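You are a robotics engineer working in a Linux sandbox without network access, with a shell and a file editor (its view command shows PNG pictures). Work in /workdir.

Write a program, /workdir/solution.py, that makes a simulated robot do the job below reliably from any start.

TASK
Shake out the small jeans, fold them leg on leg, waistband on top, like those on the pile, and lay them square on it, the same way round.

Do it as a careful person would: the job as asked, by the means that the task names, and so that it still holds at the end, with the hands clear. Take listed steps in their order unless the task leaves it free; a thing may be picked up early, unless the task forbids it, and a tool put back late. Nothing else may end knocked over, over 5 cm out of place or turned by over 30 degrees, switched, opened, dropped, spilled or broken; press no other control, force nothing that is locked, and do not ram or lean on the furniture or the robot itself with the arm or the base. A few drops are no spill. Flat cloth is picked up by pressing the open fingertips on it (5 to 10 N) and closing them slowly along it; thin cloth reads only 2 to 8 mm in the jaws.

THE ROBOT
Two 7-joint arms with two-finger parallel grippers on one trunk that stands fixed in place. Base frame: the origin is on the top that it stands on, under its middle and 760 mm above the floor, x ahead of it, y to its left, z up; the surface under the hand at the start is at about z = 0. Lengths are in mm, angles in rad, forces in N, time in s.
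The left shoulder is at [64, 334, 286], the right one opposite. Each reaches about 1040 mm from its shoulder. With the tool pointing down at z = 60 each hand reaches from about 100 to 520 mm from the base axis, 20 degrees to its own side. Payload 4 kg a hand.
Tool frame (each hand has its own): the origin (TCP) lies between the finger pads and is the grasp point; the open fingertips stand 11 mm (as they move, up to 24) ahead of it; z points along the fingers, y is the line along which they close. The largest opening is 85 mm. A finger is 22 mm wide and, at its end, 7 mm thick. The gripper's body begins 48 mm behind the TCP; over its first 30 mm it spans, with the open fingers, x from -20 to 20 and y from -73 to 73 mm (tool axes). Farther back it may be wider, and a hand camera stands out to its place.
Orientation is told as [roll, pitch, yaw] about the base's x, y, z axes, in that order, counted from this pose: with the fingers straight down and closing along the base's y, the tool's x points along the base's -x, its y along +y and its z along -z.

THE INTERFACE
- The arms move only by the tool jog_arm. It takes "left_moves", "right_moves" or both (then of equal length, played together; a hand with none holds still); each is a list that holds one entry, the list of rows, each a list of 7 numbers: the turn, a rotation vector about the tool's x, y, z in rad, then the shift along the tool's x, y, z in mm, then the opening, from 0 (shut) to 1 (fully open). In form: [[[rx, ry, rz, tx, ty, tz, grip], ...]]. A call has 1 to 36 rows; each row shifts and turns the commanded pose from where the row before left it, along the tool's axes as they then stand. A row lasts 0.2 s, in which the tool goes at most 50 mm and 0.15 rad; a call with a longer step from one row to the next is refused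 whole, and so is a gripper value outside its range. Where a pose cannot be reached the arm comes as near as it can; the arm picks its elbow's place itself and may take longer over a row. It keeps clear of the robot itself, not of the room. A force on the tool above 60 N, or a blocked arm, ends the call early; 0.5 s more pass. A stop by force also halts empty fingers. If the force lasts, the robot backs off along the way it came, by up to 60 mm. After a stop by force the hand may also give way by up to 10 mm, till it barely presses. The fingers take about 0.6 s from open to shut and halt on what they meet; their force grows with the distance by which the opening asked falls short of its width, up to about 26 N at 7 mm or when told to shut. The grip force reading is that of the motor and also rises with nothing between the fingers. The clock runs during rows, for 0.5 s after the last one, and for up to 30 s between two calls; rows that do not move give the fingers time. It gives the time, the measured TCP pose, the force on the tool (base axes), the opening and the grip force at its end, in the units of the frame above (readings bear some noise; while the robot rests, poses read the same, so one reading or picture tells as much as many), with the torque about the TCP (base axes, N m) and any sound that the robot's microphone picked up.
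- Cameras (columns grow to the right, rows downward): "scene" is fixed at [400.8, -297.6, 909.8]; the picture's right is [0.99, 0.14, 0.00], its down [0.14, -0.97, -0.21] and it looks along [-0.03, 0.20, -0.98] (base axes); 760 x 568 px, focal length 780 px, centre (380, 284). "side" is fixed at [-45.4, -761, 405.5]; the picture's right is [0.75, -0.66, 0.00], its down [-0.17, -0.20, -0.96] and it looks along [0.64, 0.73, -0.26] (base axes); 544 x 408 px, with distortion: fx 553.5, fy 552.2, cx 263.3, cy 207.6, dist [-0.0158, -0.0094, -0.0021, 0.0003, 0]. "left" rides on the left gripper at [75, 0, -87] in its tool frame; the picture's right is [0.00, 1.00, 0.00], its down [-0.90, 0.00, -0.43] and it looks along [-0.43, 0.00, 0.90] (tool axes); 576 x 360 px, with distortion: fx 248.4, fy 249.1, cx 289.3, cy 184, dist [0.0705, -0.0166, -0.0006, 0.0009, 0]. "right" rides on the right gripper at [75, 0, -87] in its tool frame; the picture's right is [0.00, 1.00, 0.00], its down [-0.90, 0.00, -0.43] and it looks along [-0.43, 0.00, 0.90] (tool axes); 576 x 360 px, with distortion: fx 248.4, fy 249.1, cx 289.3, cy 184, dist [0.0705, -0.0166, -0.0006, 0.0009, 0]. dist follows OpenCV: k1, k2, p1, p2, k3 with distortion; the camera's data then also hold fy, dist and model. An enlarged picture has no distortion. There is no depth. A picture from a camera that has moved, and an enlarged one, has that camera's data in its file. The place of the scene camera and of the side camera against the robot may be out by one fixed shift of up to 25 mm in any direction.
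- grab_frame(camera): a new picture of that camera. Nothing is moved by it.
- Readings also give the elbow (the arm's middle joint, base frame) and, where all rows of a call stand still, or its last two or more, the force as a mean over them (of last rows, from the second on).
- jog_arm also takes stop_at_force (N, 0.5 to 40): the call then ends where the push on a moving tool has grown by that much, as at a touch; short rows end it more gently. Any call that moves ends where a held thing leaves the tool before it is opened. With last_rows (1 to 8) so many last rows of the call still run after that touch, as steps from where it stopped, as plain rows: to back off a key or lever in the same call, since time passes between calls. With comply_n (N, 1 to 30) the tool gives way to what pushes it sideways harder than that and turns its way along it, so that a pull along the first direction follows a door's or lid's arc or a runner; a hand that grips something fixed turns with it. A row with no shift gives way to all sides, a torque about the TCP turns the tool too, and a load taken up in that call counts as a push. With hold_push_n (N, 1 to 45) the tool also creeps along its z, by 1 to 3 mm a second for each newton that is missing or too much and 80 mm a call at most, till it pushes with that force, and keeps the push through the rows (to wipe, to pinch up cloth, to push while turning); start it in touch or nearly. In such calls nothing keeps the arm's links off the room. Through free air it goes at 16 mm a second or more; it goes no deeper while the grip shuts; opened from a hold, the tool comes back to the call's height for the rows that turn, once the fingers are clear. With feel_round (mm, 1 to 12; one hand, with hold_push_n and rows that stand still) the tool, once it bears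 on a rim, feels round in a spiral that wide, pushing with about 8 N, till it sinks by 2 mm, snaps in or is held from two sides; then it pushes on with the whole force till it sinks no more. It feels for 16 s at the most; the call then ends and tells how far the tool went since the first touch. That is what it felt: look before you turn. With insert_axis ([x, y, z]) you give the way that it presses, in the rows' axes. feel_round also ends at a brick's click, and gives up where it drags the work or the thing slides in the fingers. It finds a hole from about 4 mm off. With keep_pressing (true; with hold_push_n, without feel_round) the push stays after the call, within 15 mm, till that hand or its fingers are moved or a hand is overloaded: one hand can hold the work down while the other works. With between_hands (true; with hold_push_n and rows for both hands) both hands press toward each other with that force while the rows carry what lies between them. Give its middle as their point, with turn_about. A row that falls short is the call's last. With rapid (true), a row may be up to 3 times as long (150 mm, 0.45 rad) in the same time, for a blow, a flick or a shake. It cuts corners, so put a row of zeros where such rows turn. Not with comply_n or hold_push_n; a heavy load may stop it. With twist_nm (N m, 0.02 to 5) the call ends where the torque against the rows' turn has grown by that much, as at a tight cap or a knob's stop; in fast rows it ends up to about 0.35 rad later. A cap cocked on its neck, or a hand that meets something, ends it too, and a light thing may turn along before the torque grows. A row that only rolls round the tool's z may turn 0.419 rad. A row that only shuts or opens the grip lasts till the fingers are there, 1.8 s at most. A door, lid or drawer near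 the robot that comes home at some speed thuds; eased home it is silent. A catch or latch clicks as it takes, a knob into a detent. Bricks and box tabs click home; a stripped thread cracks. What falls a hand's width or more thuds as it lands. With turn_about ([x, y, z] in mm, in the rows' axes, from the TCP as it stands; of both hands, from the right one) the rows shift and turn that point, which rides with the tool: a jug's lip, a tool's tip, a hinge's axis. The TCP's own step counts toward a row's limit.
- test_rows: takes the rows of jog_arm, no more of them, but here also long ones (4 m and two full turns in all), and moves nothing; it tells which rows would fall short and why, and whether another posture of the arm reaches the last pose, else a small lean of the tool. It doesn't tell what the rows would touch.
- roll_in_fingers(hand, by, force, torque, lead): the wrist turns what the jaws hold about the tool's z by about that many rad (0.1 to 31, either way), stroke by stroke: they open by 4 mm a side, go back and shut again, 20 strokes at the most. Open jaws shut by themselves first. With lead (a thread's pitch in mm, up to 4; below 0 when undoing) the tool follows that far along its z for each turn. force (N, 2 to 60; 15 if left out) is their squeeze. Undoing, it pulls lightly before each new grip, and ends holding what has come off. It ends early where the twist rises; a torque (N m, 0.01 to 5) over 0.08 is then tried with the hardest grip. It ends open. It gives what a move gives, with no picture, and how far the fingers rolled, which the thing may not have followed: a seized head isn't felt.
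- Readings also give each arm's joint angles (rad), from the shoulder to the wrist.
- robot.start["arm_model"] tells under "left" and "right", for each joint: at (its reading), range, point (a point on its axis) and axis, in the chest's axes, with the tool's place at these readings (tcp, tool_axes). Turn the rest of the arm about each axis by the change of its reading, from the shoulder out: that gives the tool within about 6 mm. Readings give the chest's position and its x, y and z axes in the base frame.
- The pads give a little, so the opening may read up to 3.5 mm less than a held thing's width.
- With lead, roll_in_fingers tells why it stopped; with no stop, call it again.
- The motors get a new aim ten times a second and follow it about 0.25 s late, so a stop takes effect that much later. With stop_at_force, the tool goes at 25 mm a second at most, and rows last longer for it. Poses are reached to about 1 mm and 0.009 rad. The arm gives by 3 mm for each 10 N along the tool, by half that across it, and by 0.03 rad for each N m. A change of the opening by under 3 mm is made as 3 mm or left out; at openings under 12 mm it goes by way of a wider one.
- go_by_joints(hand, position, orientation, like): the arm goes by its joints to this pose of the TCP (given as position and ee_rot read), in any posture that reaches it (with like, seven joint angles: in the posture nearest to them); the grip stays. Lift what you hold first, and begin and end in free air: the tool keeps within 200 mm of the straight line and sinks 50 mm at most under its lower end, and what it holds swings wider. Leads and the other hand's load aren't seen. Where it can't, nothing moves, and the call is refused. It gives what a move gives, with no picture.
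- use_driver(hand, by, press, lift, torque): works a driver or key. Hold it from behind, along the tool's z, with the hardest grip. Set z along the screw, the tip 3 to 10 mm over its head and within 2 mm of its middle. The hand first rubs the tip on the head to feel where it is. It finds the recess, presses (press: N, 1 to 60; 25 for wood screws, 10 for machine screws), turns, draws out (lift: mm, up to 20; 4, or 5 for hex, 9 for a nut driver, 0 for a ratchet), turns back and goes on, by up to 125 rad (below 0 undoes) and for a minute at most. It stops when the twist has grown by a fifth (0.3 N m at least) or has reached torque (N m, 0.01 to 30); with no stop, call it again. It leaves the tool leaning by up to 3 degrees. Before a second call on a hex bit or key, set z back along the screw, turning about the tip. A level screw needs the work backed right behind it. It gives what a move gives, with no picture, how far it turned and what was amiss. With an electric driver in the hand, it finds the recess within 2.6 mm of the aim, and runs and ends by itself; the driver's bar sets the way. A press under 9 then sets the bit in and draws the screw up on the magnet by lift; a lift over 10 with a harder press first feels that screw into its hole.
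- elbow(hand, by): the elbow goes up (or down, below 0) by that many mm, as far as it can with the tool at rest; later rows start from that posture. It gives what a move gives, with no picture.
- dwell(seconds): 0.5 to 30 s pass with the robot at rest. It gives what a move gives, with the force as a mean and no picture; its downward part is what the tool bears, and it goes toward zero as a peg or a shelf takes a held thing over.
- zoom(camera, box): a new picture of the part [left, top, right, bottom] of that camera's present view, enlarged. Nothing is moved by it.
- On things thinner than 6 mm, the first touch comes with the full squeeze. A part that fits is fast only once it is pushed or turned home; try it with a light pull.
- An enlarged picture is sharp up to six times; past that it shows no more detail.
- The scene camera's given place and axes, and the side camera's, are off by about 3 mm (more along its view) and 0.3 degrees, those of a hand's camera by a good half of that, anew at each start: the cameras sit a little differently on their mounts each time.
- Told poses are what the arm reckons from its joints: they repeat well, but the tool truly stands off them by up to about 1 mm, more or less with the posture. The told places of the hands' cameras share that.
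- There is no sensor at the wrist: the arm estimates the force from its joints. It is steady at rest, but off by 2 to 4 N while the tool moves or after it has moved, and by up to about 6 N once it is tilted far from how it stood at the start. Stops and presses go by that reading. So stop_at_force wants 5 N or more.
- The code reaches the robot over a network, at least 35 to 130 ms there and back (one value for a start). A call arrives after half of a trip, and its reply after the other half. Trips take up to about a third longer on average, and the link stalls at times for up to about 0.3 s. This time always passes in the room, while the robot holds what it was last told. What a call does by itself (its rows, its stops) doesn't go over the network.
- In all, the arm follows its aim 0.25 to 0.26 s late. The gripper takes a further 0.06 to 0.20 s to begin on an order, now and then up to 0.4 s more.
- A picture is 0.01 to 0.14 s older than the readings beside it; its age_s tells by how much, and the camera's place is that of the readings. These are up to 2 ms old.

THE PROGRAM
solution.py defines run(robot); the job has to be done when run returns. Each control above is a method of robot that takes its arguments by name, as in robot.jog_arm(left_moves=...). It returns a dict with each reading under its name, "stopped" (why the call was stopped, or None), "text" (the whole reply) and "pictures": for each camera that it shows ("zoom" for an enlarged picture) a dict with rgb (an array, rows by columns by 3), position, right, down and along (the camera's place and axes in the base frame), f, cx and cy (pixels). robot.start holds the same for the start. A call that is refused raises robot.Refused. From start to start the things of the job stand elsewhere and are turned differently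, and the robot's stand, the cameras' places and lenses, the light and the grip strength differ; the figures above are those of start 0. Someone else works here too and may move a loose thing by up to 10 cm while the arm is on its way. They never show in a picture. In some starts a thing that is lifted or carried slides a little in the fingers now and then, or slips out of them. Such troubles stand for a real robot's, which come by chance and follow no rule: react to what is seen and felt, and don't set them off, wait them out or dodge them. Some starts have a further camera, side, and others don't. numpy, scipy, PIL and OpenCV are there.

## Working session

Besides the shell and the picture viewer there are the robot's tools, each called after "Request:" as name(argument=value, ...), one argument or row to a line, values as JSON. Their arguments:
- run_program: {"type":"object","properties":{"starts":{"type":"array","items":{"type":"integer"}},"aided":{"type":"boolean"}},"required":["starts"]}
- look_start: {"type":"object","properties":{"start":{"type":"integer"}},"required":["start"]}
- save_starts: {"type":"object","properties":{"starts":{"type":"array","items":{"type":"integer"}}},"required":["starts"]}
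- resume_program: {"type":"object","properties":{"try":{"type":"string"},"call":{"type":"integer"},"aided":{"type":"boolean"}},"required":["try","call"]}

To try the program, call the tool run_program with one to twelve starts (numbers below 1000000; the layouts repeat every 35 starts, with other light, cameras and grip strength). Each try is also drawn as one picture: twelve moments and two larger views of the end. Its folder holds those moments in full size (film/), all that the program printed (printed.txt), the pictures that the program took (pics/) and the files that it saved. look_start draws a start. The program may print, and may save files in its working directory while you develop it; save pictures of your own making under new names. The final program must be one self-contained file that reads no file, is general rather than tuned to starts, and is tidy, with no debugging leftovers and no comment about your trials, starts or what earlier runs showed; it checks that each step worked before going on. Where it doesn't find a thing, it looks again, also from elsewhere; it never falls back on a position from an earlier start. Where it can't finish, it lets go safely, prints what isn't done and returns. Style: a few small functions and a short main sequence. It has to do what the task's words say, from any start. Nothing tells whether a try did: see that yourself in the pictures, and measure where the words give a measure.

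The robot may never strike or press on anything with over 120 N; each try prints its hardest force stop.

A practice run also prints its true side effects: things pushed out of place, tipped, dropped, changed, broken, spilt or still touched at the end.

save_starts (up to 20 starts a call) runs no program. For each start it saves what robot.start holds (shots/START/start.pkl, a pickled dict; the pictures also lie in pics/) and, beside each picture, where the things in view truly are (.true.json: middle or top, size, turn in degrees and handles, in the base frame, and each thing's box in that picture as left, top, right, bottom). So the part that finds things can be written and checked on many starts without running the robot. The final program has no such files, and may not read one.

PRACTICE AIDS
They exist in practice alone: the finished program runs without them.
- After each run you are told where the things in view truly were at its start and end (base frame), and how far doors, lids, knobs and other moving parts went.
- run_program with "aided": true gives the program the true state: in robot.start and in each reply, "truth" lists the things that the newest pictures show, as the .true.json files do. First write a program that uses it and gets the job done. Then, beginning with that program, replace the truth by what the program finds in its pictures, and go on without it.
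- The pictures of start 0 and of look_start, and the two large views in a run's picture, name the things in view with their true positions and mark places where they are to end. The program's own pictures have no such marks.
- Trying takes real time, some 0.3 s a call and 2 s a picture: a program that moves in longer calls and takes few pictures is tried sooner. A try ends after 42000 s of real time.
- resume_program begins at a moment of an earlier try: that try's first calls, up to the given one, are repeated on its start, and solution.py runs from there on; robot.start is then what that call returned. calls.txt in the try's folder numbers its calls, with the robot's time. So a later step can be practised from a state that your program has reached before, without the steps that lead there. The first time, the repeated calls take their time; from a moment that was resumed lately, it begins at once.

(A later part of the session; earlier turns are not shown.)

View /workdir/viz/a.png

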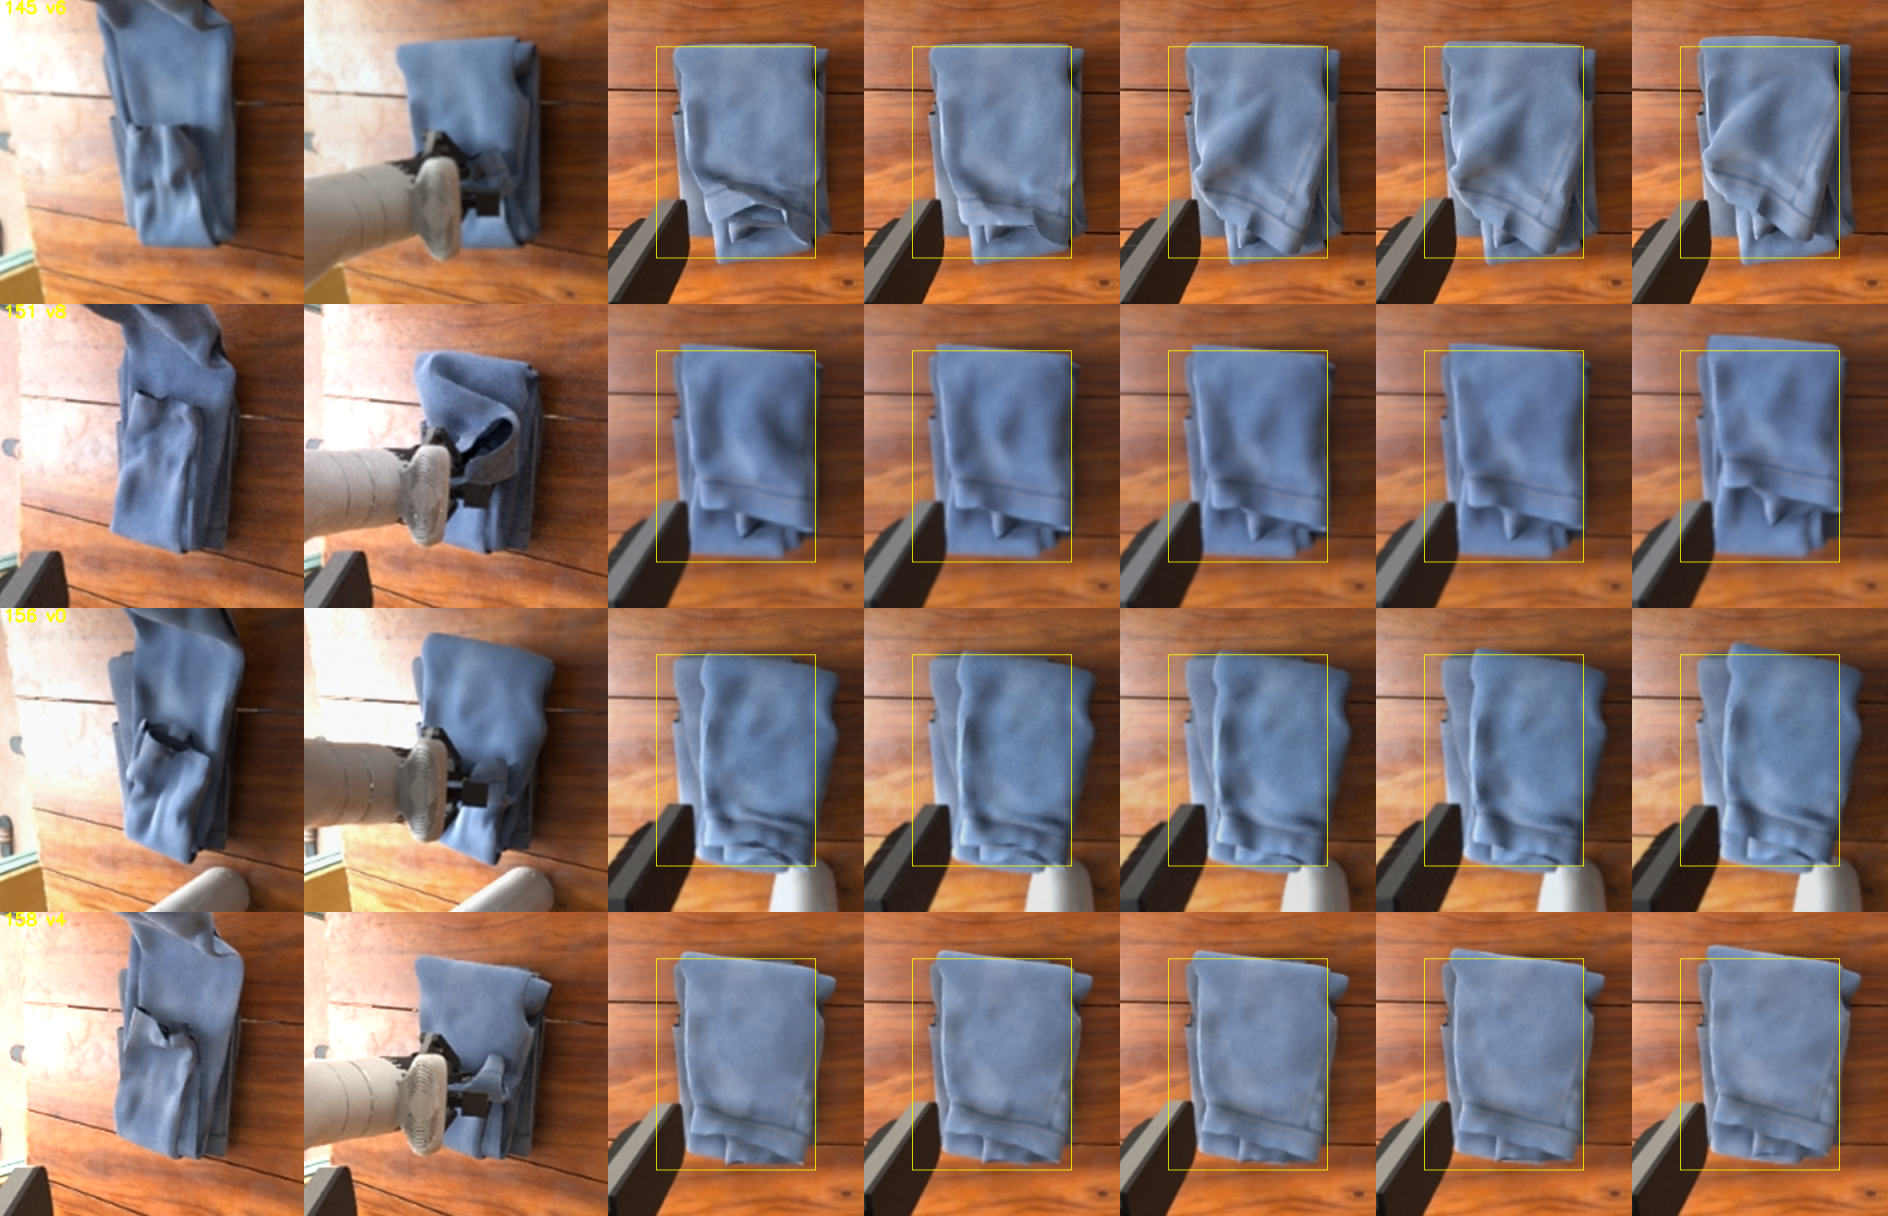

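View /workdir/viz/b.png

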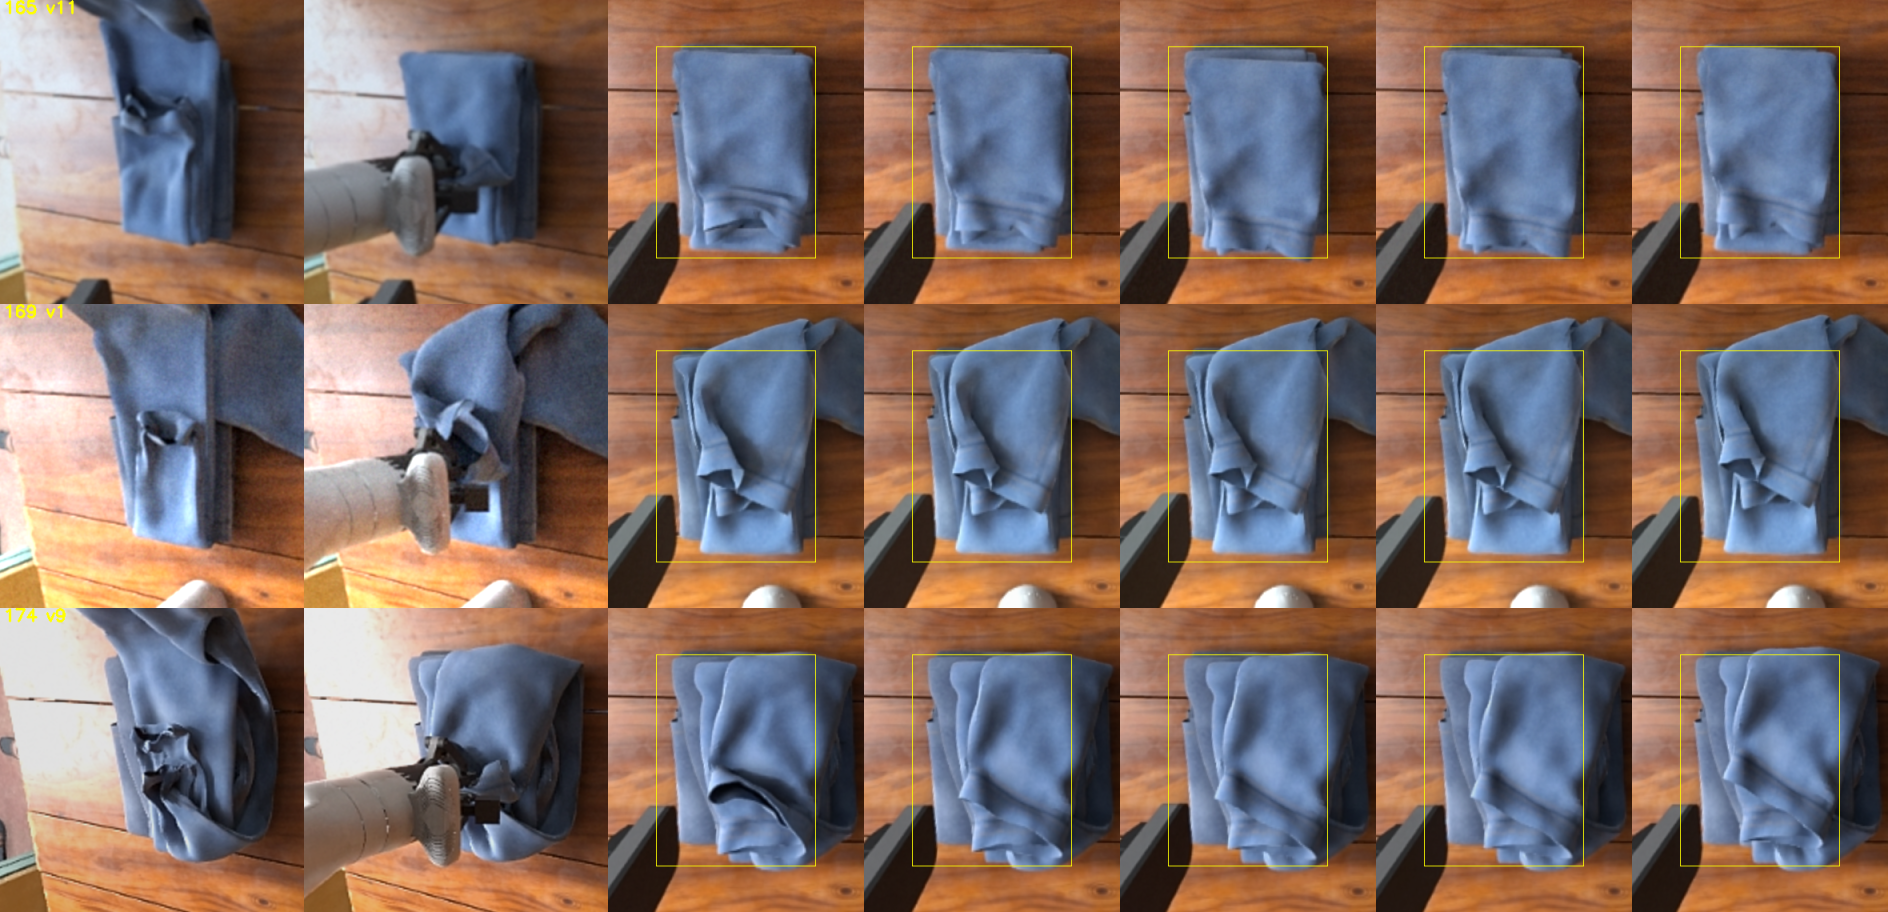

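```bash
cd /workdir; ls; wc -l src/*; cat src/c_task.py
```

```text
pics
runs
shots
solution.py
src
start0
tools
var
viz
  340 src/a_arms.py
  160 src/b_vision.py
  480 src/c_task.py
   84 src/d_dev.py
    5 src/e_vary.py
 1069 total
# ---------------------------------------------------------------- handling cloth

PUSH = 7
LEFT_REACH = -468  # the least y at which the left hand can lay cloth down
LAY_LENGTH = 730
WORKING_TIME = 720  # no new attempt is begun after that many seconds
SHAKE = [(0, -135, 0), (0, 0, 0)] * 8 + [(0, 0, 0)] * 8
DROP, LEVEL, OUT = 0, 1, .35
FAR_RIGHT, NEAR_LEFT = (1, -1), (-1, 1)  # corners of the pile

# The jeans folded leg on leg: the middles of both ends, and how far the middle of their whole width
# lies left of the line between these.
Strip = namedtuple('Strip', 'waist hem bulge')


def touch(arms, spots, gap, wishes=None, z=4, slope=0):
    """Presses open fingertips on the cloth. spots: hand -> (place, line of closing)."""
    poses = pinch_poses(spots, wishes or {}, slope)
    arms.move(480, True, **{h: [p._replace(at=raised(p.at, z + 100), gap=gap)] for h, p in poses.items()})
    arms.move(240, True, **{h: [Pose(raised(p.at, z + 2 + 11 * np.sin(norm(p.lean))))] for h, p in poses.items()})
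    arms.rest(4, spots, hold_push_n=PUSH)


def pinch(arms, edges, gap, inset, one_sided=False, wishes=None, z=4):
    """Pinches cloth by its edges (hand -> point, way into the cloth). One-sided, the inner finger keeps its place."""
    touch(arms, {h: (at + inset * way, way) for h, (at, way) in edges.items()}, gap, wishes, z)
    gaps = np.r_[np.linspace(gap, 0, int(np.ceil(gap / 7)) + 1)[1:], 0, 0]
    shifts = one_sided * (gap - np.maximum(gaps, 6)) / 2
    arms.play({h: [arms.pose(h)._replace(at=arms.pose(h).at + shift * raised(way), gap=g) for g, shift in zip(gaps, shifts)]
               for h, (_, way) in edges.items()}, hold_push_n=PUSH)


def lift_clear(arms, hands):
    arms.move(300, **{h: [arms.shifted(h, 50 * UP), arms.shifted(h, 110 * UP)._replace(gap=FULL)] for h in hands})


def release(arms, hands):
    arms.play({h: [arms.pose(h)._replace(gap=50)] for h in hands})
    lift_clear(arms, hands)


def stroke_out(arms, ways, gap, length):
    """Lets go of edges that curl up into the jaws: the finger behind stays put, then strokes them out along the ways."""
    arms.play({h: [arms.pose(h)._replace(gap=14)] for h in ways})
    keys = {}
    for hand, way in ways.items():
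        line = arms.turn(hand).apply((0, 1, 0))
        aside = raised((gap / 2 - 7) * abs(line[:2] @ way) * way, (gap / 2 + 7) * abs(line[2]))
        keys[hand] = [arms.shifted(hand, aside)._replace(gap=gap), arms.shifted(hand, aside + raised(length * way))]
    arms.move(70, **keys)
    lift_clear(arms, ways)


def beyond(pile, points):
    """How far points lie outside the pile."""
    return (np.abs((points - pile.centre) @ np.array([pile.along, left_of(pile.along)]).T) - pile.half).max(-1)


def clear_inset(pile, edges, gap, inset):
    """An inset, no less than the one given, at which the open fingers miss the pile."""
    insets = np.arange(inset, inset + 60, 3)
    clear = np.all([beyond(pile, at + insets[:, None] * way) > gap / 2 + 35 for at, way in edges.values()], 0)
    check(clear.any(), 'the jeans lie against the pile')
    return insets[clear][0]


def take(arms, pile, find, gap=50, inset=35, **how):
    """Pinches the edges that find() gives and lifts them a little; looks and pinches again after a miss."""
    for _ in range(3):
        edges = find(arms, pile)
        pinch(arms, edges, gap, clear_inset(pile, edges, gap, inset), **how)
        if all(map(arms.holds, edges)):
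            try:
                return arms.move(240, **{h: [arms.shifted(h, 40 * UP)] for h in edges})
            except Trouble as trouble:
                print('Pinching again:', trouble)
        release(arms, edges)
    raise Trouble('the fingers do not catch the cloth')


def park(arms):
    for hand in HANDS:
        with suppress(arms.robot.Refused):
            arms.swing(hand, look_pose(hand, np.array([450, 330 * SIDE[hand]])))


def put_down(arms, pile):
    """Trails whatever hangs from the hands along the free part of the table, lets go and takes the hands away."""
    hanging = [h for h in HANDS if arms.holds(h) and arms.pose(h).at[2] > 100]
    start, end = pile.centre[1] - 230, max(pile.centre[1] - 720, -430)
    keys = {h: [look_pose(h, np.array([450, (start + end) / 2 + 520 * SIDE[h]]))] for h in HANDS}
    for hand in hanging:
        x = lane(pile) + (105 * SIDE[hand] if len(hanging) == 2 else 30)
        height = max(arms.pose(hand).at[2], 300)
        keys[hand] = [Pose((x, start, height), None, UPRIGHT), Pose((x, start - 130, height * .8)), Pose((x, end, 50))]
    with suppress(Trouble, arms.robot.Refused):
        if hanging:
            arms.move(260, **keys)
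    with suppress(Trouble, arms.robot.Refused):
        arms.play({h: [arms.pose(h)._replace(gap=FULL)] * 2 for h in HANDS})
        low = {h: [arms.shifted(h, 130 * UP)] for h in HANDS if arms.pose(h).at[2] < 200}
        if low:
            arms.move(240, **low)
    park(arms)


# ---------------------------------------------------------------- looking

def above(pile):
    """The spot from which the left hand sees the pile best."""
    return np.maximum(pile.centre + 50 * X, (340, -np.inf))


def find_pile(arms, spots):
    """Looks for the pile from the given spots in turn, then closely from above it."""
    for spot in spots:
        picture, = arms.look(left=np.array(spot))
        pile = pile_in(picture)
        if pile:
            picture, = arms.look(360, left=above(pile))
            pile = pile_in(picture)
        if pile:
            turned = stitching(picture, pile, 1) > 2 * max(stitching(picture, pile, -1), .04)
            return pile._replace(along=-pile.along) if turned else pile
    raise Trouble('the pile is not in sight')


def follow_pile(arms, pile):
    """The pile as it stands now."""
    seen = pile_in(arms.look(360, left=above(pile))[0]) or pile
    return seen._replace(along=seen.along * np.sign(seen.along @ pile.along))


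def lane(pile):
    """The x of the line beside the pile along which the jeans are laid out."""
    return min(pile.centre[0] + 125, 400)


def scan(arms, pile, z=6, x=None):
    """The jeans as both hands see them along the lane, or along another x."""
    x, y = (x or lane(pile)) + 35, pile.centre[1]
    return jeans_in(arms.look(left=np.array([x, y - 250]), right=np.array([x, y - 740])), pile, z)


def find_loose_end(arms, pile):
    tip, way = loose_end(scan(arms, pile, 15, max(scan(arms, pile)[:, 0].mean(), 350)))
    arms.look(left=np.array([450, max(tip[1], 0) + 330]))
    return {'right': (tip + 25 * way, left_of(unit(outward('right', tip))))}


def find_tail(arms, pile, spot):
    end, way = leg_end(jeans_in(arms.look(left=spot), pile), Y)
    check(end[1] > arms.pose('right').at[1] + 120, 'no leg trails on the table')
    return {'left': (end, -way)}


def find_waist(arms, pile):
    normal, near, far = waist_edge(scan(arms, pile), Y)
    check(205 < distance(near, far) < 285, 'the waistband does not lie open')
    inward = 38 * toward(near, far)
    return {'right': (near + inward, -normal), 'left': (far - inward, -normal)}


def find_hems(arms, pile):
    points = scan(arms, pile)
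    depth = points[:, 1].max() - points[:, 1]
    band = points[(depth > 150) & (depth < 230), 0]
    check(len(band) and np.ptp(band) > 170, 'the legs do not lie side by side')
    side = np.sign(points[:, 0] - (band.min() + band.max()) / 2)
    ends = {h: leg_end(points[(side == SIDE[h]) & (depth < 300)], Y) for h in HANDS}
    check(abs(ends['left'][0] - ends['right'][0])[1] < 120, 'the legs do not lie side by side')
    return {h: (end, -way) for h, (end, way) in ends.items()}


def lies_flat(points):
    """Whether a patch has the length and, all along, the width of jeans that lie open, waist toward the pile."""
    normal, near, far = waist_edge(points, Y)
    depth = ((near + far) / 2 - points) @ normal
    least = {30: 243, 100: 278, 160: 286, 380: 248, 460: 226, 540: 214, 620: 180}
    widths = np.array([(np.abs(depth - station) < 10).sum() * CELL ** 2 / 20 for station in least])
    log('   flat', depth.max(), widths, np.degrees(heading(normal)))
    return 675 < depth.max() < 765 and widths[0] < 305 and all(widths > list(least.values()))


def find_fold(arms, pile):
    """For each hand, a point on the outer seam of the far leg and its match on the near leg."""
    points = scan(arms, pile)
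    check(lies_flat(points), 'the jeans do not lie flat')
    normal, near, far = waist_edge(points, Y)
    middle, across = (near + far) / 2, left_of(-normal)
    goal, start = middle - 85 * normal + spans(points, middle, -normal, [85]).T * across
    near_hem, far_hem = (points[np.argmax(points @ (side * across - normal))] for side in (-1, 1))
    hem = far_hem + 25 * toward(far_hem, start)
    return {'left': (start, goal), 'right': (hem, goal + distance(start, hem) * toward(goal, near_hem))}


def find_strip(arms, pile):
    points = scan(arms, pile, 10)
    waist, hem = (leg_end(points, way)[0] for way in (Y, -Y))
    check(665 < distance(waist, hem) < 770, 'the legs do not lie on each other')
    edges = spans(points, waist, toward(waist, hem), np.arange(20, 660, 20))
    log('   strip', np.ptp(edges), distance(waist, hem), edges[::3].T)
    check(np.ptp(edges) < 215, 'the legs do not lie on each other')
    return Strip(waist, hem, (edges.min() + edges.max()) / 2)


def corner_view(arms, pile, corner):
    """A picture from straight above a corner of the pile."""
    spot = pile.centre + corner * pile.half @ np.array([pile.along, left_of(pile.along)])
    return arms.look(400, left=np.maximum(spot, (220, -np.inf)))[0]


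def overhang(picture, pile, corner):
    """How far cloth sticks out over the two edges that meet at a corner of the pile."""
    found = patches([picture], PILE_TOP + 25)
    check(found, 'the pile is not in sight')
    points = min(found, key=lambda patch: distance(patch.mean(0), pile.centre))
    out = ((points - pile.centre) @ np.array([pile.along, left_of(pile.along)]).T * corner).max(0) - pile.half
    log('   overhang', corner, out)
    return out.max()


# ---------------------------------------------------------------- the steps

def shake(arms):
    """Jerks both hands to and fro, then lets the jeans come to rest."""
    rest = {h: arms.pose(h) for h in HANDS}
    rows = [rest]
    for offset in SHAKE:
        row = {h: pose._replace(at=pose.at + offset) for h, pose in rest.items()}
        for hand, other in (HANDS[::-1], HANDS) * any(offset):
            row[hand] = eased(hand, row[hand], posture(other, *row[other][:3])[0])
        for hand, last in rows[-1].items():
            step = row[hand].lean - last.lean
            row[hand] = row[hand]._replace(lean=last.lean + step * min(1, .42 / norm(step)[0]))
        rows.append(row)
    log('   crowd', max(np.sqrt(crowding(*(posture(h, *row[h][:3])[0] for h in HANDS))) for row in rows))
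    arms.play({h: [row[h] for row in rows[1:]] for h in HANDS}, rapid=True)
    extra(arms, 'swing', 'left', 'side')


def shake_and_lay(arms, pile, half, longer=0, shift=0):
    """Lifts the jeans with the hands side by side, shakes them and lays them along the lane, away from the pile.

    High up, the hands tip about the edge that they hold, so that they do not skew the cloth.
    """
    def along_lane(hand, y, z, tip):
        yaw = np.pi * np.round(arms.pose(hand).yaw / np.pi)
        at = np.array([lane(pile) + half * SIDE[hand], y, z])
        if hand == 'right':
            return Pose(at, yaw, 1.1 * tip * Y - OUT * (1 - tip) * (z > 100) * X)
        return Pose(at - DROP * tip * UP, yaw + .45 * tip * LEVEL, 1.6 * tip * LEVEL * unit(.45 - np.pi / 2))

    check(all(map(arms.holds, HANDS)), 'the jeans slipped from a hand')
    beside, top = pile.centre[1] - 70, 745 + longer
    start = beside + shift
    end = max(start - LAY_LENGTH - longer, LEFT_REACH)
    arms.move(350, **{h: [arms.shifted(h, 100 * UP * (arms.pose(h).at[2] < 200)), along_lane(h, beside, top, 1),
                          along_lane(h, start, top, 1)] for h in HANDS})
    shake(arms)
    bend, last = np.array([start - 175, top - 140, .55]), np.array([end + 60, top + 47 - start + end, 0])
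    for path in ([(start - 60, top - 75, .85), bend, (bend + last) / 2 * (1, 1, .5)], [last, (end, 12, 0)]):
        arms.move(220, **{h: [along_lane(h, *place) for place in path] for h in HANDS})
        arms.raise_elbow('right')


def open_waist(arms, pile):
    """Trails the jeans from one end, takes the leg that hung lowest as well, and lays them out by these two."""
    take(arms, pile, find_loose_end, 60, 0, z=8)
    y = min(-420, pile.centre[1] - 560)
    spot = np.array([480, y + 300])
    for height in (1065, 765):
        top = np.array([410, y + 480, height])
        way = outward('right', top)
        arms.move(400, right=[arms.shifted('right', 160 * UP * (height > 1000)), Pose(top, way, 1.9 * unit(way))],
                  left=[Pose(), look_pose('left', np.array([450, 400]))])
        arms.rest(3, ['right'])
        arms.move(200, right=[Pose(top - (0, 130, 50)), Pose(top - (0, 480, 210), 0., 1.42 * unit(-.7))],
                  left=[Pose(), look_pose('left', spot)])
        with suppress(Trouble):
            take(arms, pile, partial(find_tail, spot=spot))
        if arms.holds('left') or not arms.holds('right'):
            break
    arms.move(350, right=[Pose((540, y + 190, 770), 0., 1.3 * X)], left=[arms.shifted('left', raised(60 * Y, 170))])
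    shake_and_lay(arms, pile, 130)
    release(arms, HANDS)


def lay_by_hems(arms, pile):
    """Lays the jeans out with the waistband beside the pile. One hand draws them on where two cannot reach."""
    take(arms, pile, find_hems, 44, 10, one_sided=True)
    short = max(LEFT_REACH + LAY_LENGTH + 102 - pile.centre[1], 0)
    shake_and_lay(arms, pile, 75 if short > 30 else 105, 32, short)
    stroke_out(arms, {h: -Y for h in HANDS}, 40, 30)
    if short > 30:
        arms.look(left=np.array([lane(pile) + 35, pile.centre[1] - 150]))
        touch(arms, {'right': (np.array([lane(pile), LEFT_REACH + 18]), X)}, FULL)
        now = arms.pose('right')
        steps = np.linspace(0, short, int(short / 20) + 2)[1:]
        arms.play({'right': [now._replace(at=now.at - (0, y, 0)) for y in steps]}, hold_push_n=10)
        lift_clear(arms, ['right'])


def shake_out(arms, pile):
    """Shakes the jeans by the waistband, which untwists the legs, then by the hems, until they lie flat."""
    for _ in range(3):
        take(arms, pile, find_waist)
        shake_and_lay(arms, pile, distance(*(arms.pose(h).at for h in HANDS)) / 2 - 2)
        release(arms, HANDS)
        lay_by_hems(arms, pile)
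        if lies_flat(scan(arms, pile)):
            return
        print('Shaking again: the jeans do not lie flat')
        cap(arms)
    raise Trouble('the jeans do not come to lie flat')


def fold_legs(arms, pile):
    """Turns the far leg over onto the near one."""
    ends = {}

    def edges(*_):
        ends.update(find_fold(arms, pile))
        return {h: (start, toward(start, goal)) for h, (start, goal) in ends.items()}

    take(arms, pile, edges, 44, 5, one_sided=True)
    keys = {}
    for hand, (start, goal) in ends.items():
        way, start = toward(start, goal), arms.pose(hand).at[:2]
        reach = distance(start, goal) / 2
        keys[hand] = [Pose(raised(start + .7 * reach * way, .8 * reach - 10)),
                      Pose(raised(goal - (22 + .7 * reach) * way, .8 * reach + 5), None, UPRIGHT),
                      Pose(raised(goal - 22 * way, 18))]
    arms.move(160, **keys)
    stroke_out(arms, {h: toward(*ends[h]) for h in HANDS}, 40, 28)


def lift_strip(arms, pile):
    """Takes the folded jeans by both ends, through all layers. Tells how far from its end each hand holds them."""
    lean = -np.clip((distance(pile.centre, SHOULDER['right'][:2]) - 580) / 330, 0, .7) * X
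    for hem_inset in (32, 55, 72):
        strip = find_strip(arms, pile)
        way = toward(strip.waist, strip.hem)
        inset = {'left': clear_inset(pile, {'left': (strip.waist, way)}, 80, 55), 'right': hem_inset}
        edges = {'left': (strip.waist + inset['left'] * way, way), 'right': (strip.hem - hem_inset * way, -way)}
        pinch(arms, edges, 80, 0, True, {'right': lean}, 8)
        pinched = {h: arms.pose(h) for h in HANDS}
        if all(map(arms.holds, HANDS)):
            arms.move(240, **{h: [arms.shifted(h, raised(SIDE[h] * 150 * way, 200))] for h in HANDS})
            extra(arms, 'lifted', 'left')
            if not left_behind(arms.picture('right'), strip.hem, -way) and arms.now['left_grip_width'] > 5.8:
                return strip, {h: inset[h] + 40 for h in HANDS}, pinched
            arms.move(200, **{h: [pose._replace(at=pose.at + 15 * UP)] for h, pose in pinched.items()})
        print('Pinching again: the fingers have not caught all layers')
        stroke_out(arms, {h: -SIDE[h] * way for h in HANDS}, 45, 60)
    raise Trouble('the fingers do not catch both legs')


def on_pile(pile, x, y, z):
    return raised(pile.centre + x * pile.along + y * left_of(pile.along), PILE_TOP + z)


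def stack(arms, pile, strip, held, pinched):
    """Lowers the middle of the strip onto the pile, then folds the hems in and the waistband over them."""
    def hanging(hand, reach, drop=0):
        """Where a hand holds its half of the strip over the pile, reach away from the strip's middle."""
        return on_pile(pile, 12 + SIDE[hand] * reach, strip.bulge - sway[hand], height[hand] - drop)

    length, way = distance(strip.waist, strip.hem), toward(strip.hem, strip.waist)
    slack = {'left': 368 - held['left'], 'right': length - 378 - held['right']}
    reach = {h: 48 * np.arcsinh(slack[h] / 48) for h in HANDS}
    height = {h: np.hypot(slack[h], 48) - 48 for h in HANDS}
    turn = wrap(heading(pile.along) - heading(way))
    lean = {h: norm(pinched[h].lean) * unit(heading(pinched[h].lean) + turn) for h in HANDS}
    middle, sway = sum(arms.pose(h).at[:2] for h in HANDS) / 2, dict.fromkeys(HANDS, 0)
    arms.move(240, **{h: [Pose(raised(middle + SIDE[h] * reach[h] * way, height[h] + 115)),
                          Pose(raised((middle + pile.centre) / 2 + SIDE[h] * reach[h] * unit(heading(way) + turn / 2),
                                      height[h] + 115), pinched[h].yaw + turn / 2),
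                          Pose(hanging(h, reach[h], -37), pinched[h].yaw + turn, lean[h])] for h in HANDS})
    sway = {h: 40 * (arms.pose(h).lean - lean[h]) @ left_of(pile.along) for h in HANDS}
    log('   sway', sway, lean)
    arms.play({h: [arms.pose(h)._replace(at=hanging(h, reach[h], -37))] * 5 for h in HANDS})
    extra(arms, 'U', 'side', 'left', 'right')
    arms.move(120, left=[Pose(hanging('left', reach['left'])), Pose(hanging('left', 185, 75))],
              right=[Pose(hanging('right', reach['right'])), Pose(hanging('right', reach['right'], 65))])
    arms.move(140, right=[Pose(on_pile(pile, length - 652 - held['right'], strip.bulge, 26))])
    stroke_out(arms, {'right': pile.along}, 40, 90)
    arms.move(400, right=[look_pose('right', pile.centre + 60 * X - 290 * Y)])
    extra(arms, 'hems', 'right')
    arms.move(140, left=[Pose(on_pile(pile, 100, strip.bulge - 8, height['left'] - 50)),
                         Pose(on_pile(pile, held['left'] - 125, strip.bulge - 12, 38))])
    extra(arms, 'held', 'right')
    stroke_out(arms, {'left': -pile.along}, 60, 78)


def iron(arms, pile, x):
    """Pins the top layer down at x with one finger, while the other strokes it toward the waistband."""
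    touch(arms, {'left': (on_pile(pile, x, -15, 0)[:2], -pile.along)}, 8, z=PILE_TOP + 18, slope=.17)
    pinned, line = arms.pose('left'), arms.turn('left').apply((0, 1, 0))
    line *= np.sign(line[2])
    arms.play({'left': [pinned._replace(at=pinned.at + (gap - 8) / 2 * line, gap=gap) for gap in np.linspace(15, FULL, 8)]})
    extra(arms, 'ironed', 'side', 'right')
    lift_clear(arms, ['left'])


def slide(arms, pile, x, by, push=PUSH):
    """Presses on the top layer at x and shifts it along the pile."""
    touch(arms, {'left': (on_pile(pile, x, -5, 0)[:2], left_of(pile.along))}, FULL, z=PILE_TOP + 20)
    pressed = arms.pose('left')
    arms.play({'left': [pressed._replace(at=pressed.at + raised(step * pile.along)) for step in np.linspace(0, by, 6)]},
              hold_push_n=push)
    lift_clear(arms, ['left'])


def smooth(arms, pile):
    """Strokes the waistband flat and presses the far fold down."""
    rumpled(corner_view(arms, pile, FAR_RIGHT), pile)
    for x in (10, -35):
        iron(arms, pile, x)
        rumpled(corner_view(arms, pile, FAR_RIGHT), pile)
    slide(arms, pile, 100, 0)


def inspect(arms, pile):
    views = {corner: corner_view(arms, pile, corner) for corner in (NEAR_LEFT, FAR_RIGHT)}
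    out = max(overhang(picture, pile, corner) for corner, picture in views.items())
    check(rumpled(views[FAR_RIGHT], pile) < .52, 'the waistband does not lie flat')
    check(out < 17, 'the jeans stick out over the pile by %.0f mm' % out)


def loosen(arms, pile):
    """Lifts the jeans by their top layer, off the pile if they lie there, and trails them out so that they fall open."""
    for gap in (35, 50, 70):
        try:
            points = scan(arms, pile)
            check(len(points) * CELL ** 2 > 30000, 'the jeans lie on the pile')
            end, way = leg_end(points, Y)
            spot, z = end - clear_inset(pile, {'left': (end, -way)}, gap, 40) * way + 25 * left_of(way), 8
            arms.look(right=np.array([450, min(spot[1] - 450, -330)]))
        except Trouble:
            spot, way, z = on_pile(pile, gap - 85, 0, 0)[:2], pile.along, PILE_TOP + 22
        with suppress(Trouble):
            pinch(arms, {'left': (spot, way)}, gap, 0, z=z)
            check(arms.holds('left'), 'the fingers do not catch the cloth')
            arms.move(300, left=[arms.shifted('left', 150 * UP), Pose((430, pile.centre[1] - 150, 850), 0.)],
                      right=[look_pose('right', np.array([450, pile.centre[1] - 740]))])
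            return put_down(arms, pile)
        put_down(arms, pile)


def fold_and_stack(arms, pile):
    open_waist(arms, pile)
    shake_out(arms, pile)
    fold_legs(arms, pile)
    pile = follow_pile(arms, pile)
    stack(arms, pile, *lift_strip(arms, pile))
    smooth(arms, pile)
    inspect(arms, pile)


def run(robot):
    arms = Arms(robot)
    try:
        park(arms)
        pile = find_pile(arms, [(450, 330), (500, 80), (450, 550)])
        check(abs(pile.along[1]) < .5, 'both hands cannot reach a free stretch of table beside the pile')
    except (Trouble, robot.Refused) as trouble:
        return print('Not done, the jeans are not folded:', trouble)
    for attempt in range(8):
        try:
            if attempt:
                loosen(arms, pile)
            fold_and_stack(arms, pile)
            return print('Done: the jeans lie folded on the pile.')
        except (Trouble, robot.Refused) as trouble:
            print('This attempt failed:', trouble)
            put_down(arms, pile)
        if arms.now['time_s'] > WORKING_TIME:
            break
    print('Not done: the jeans do not lie neatly folded on the pile.')
```

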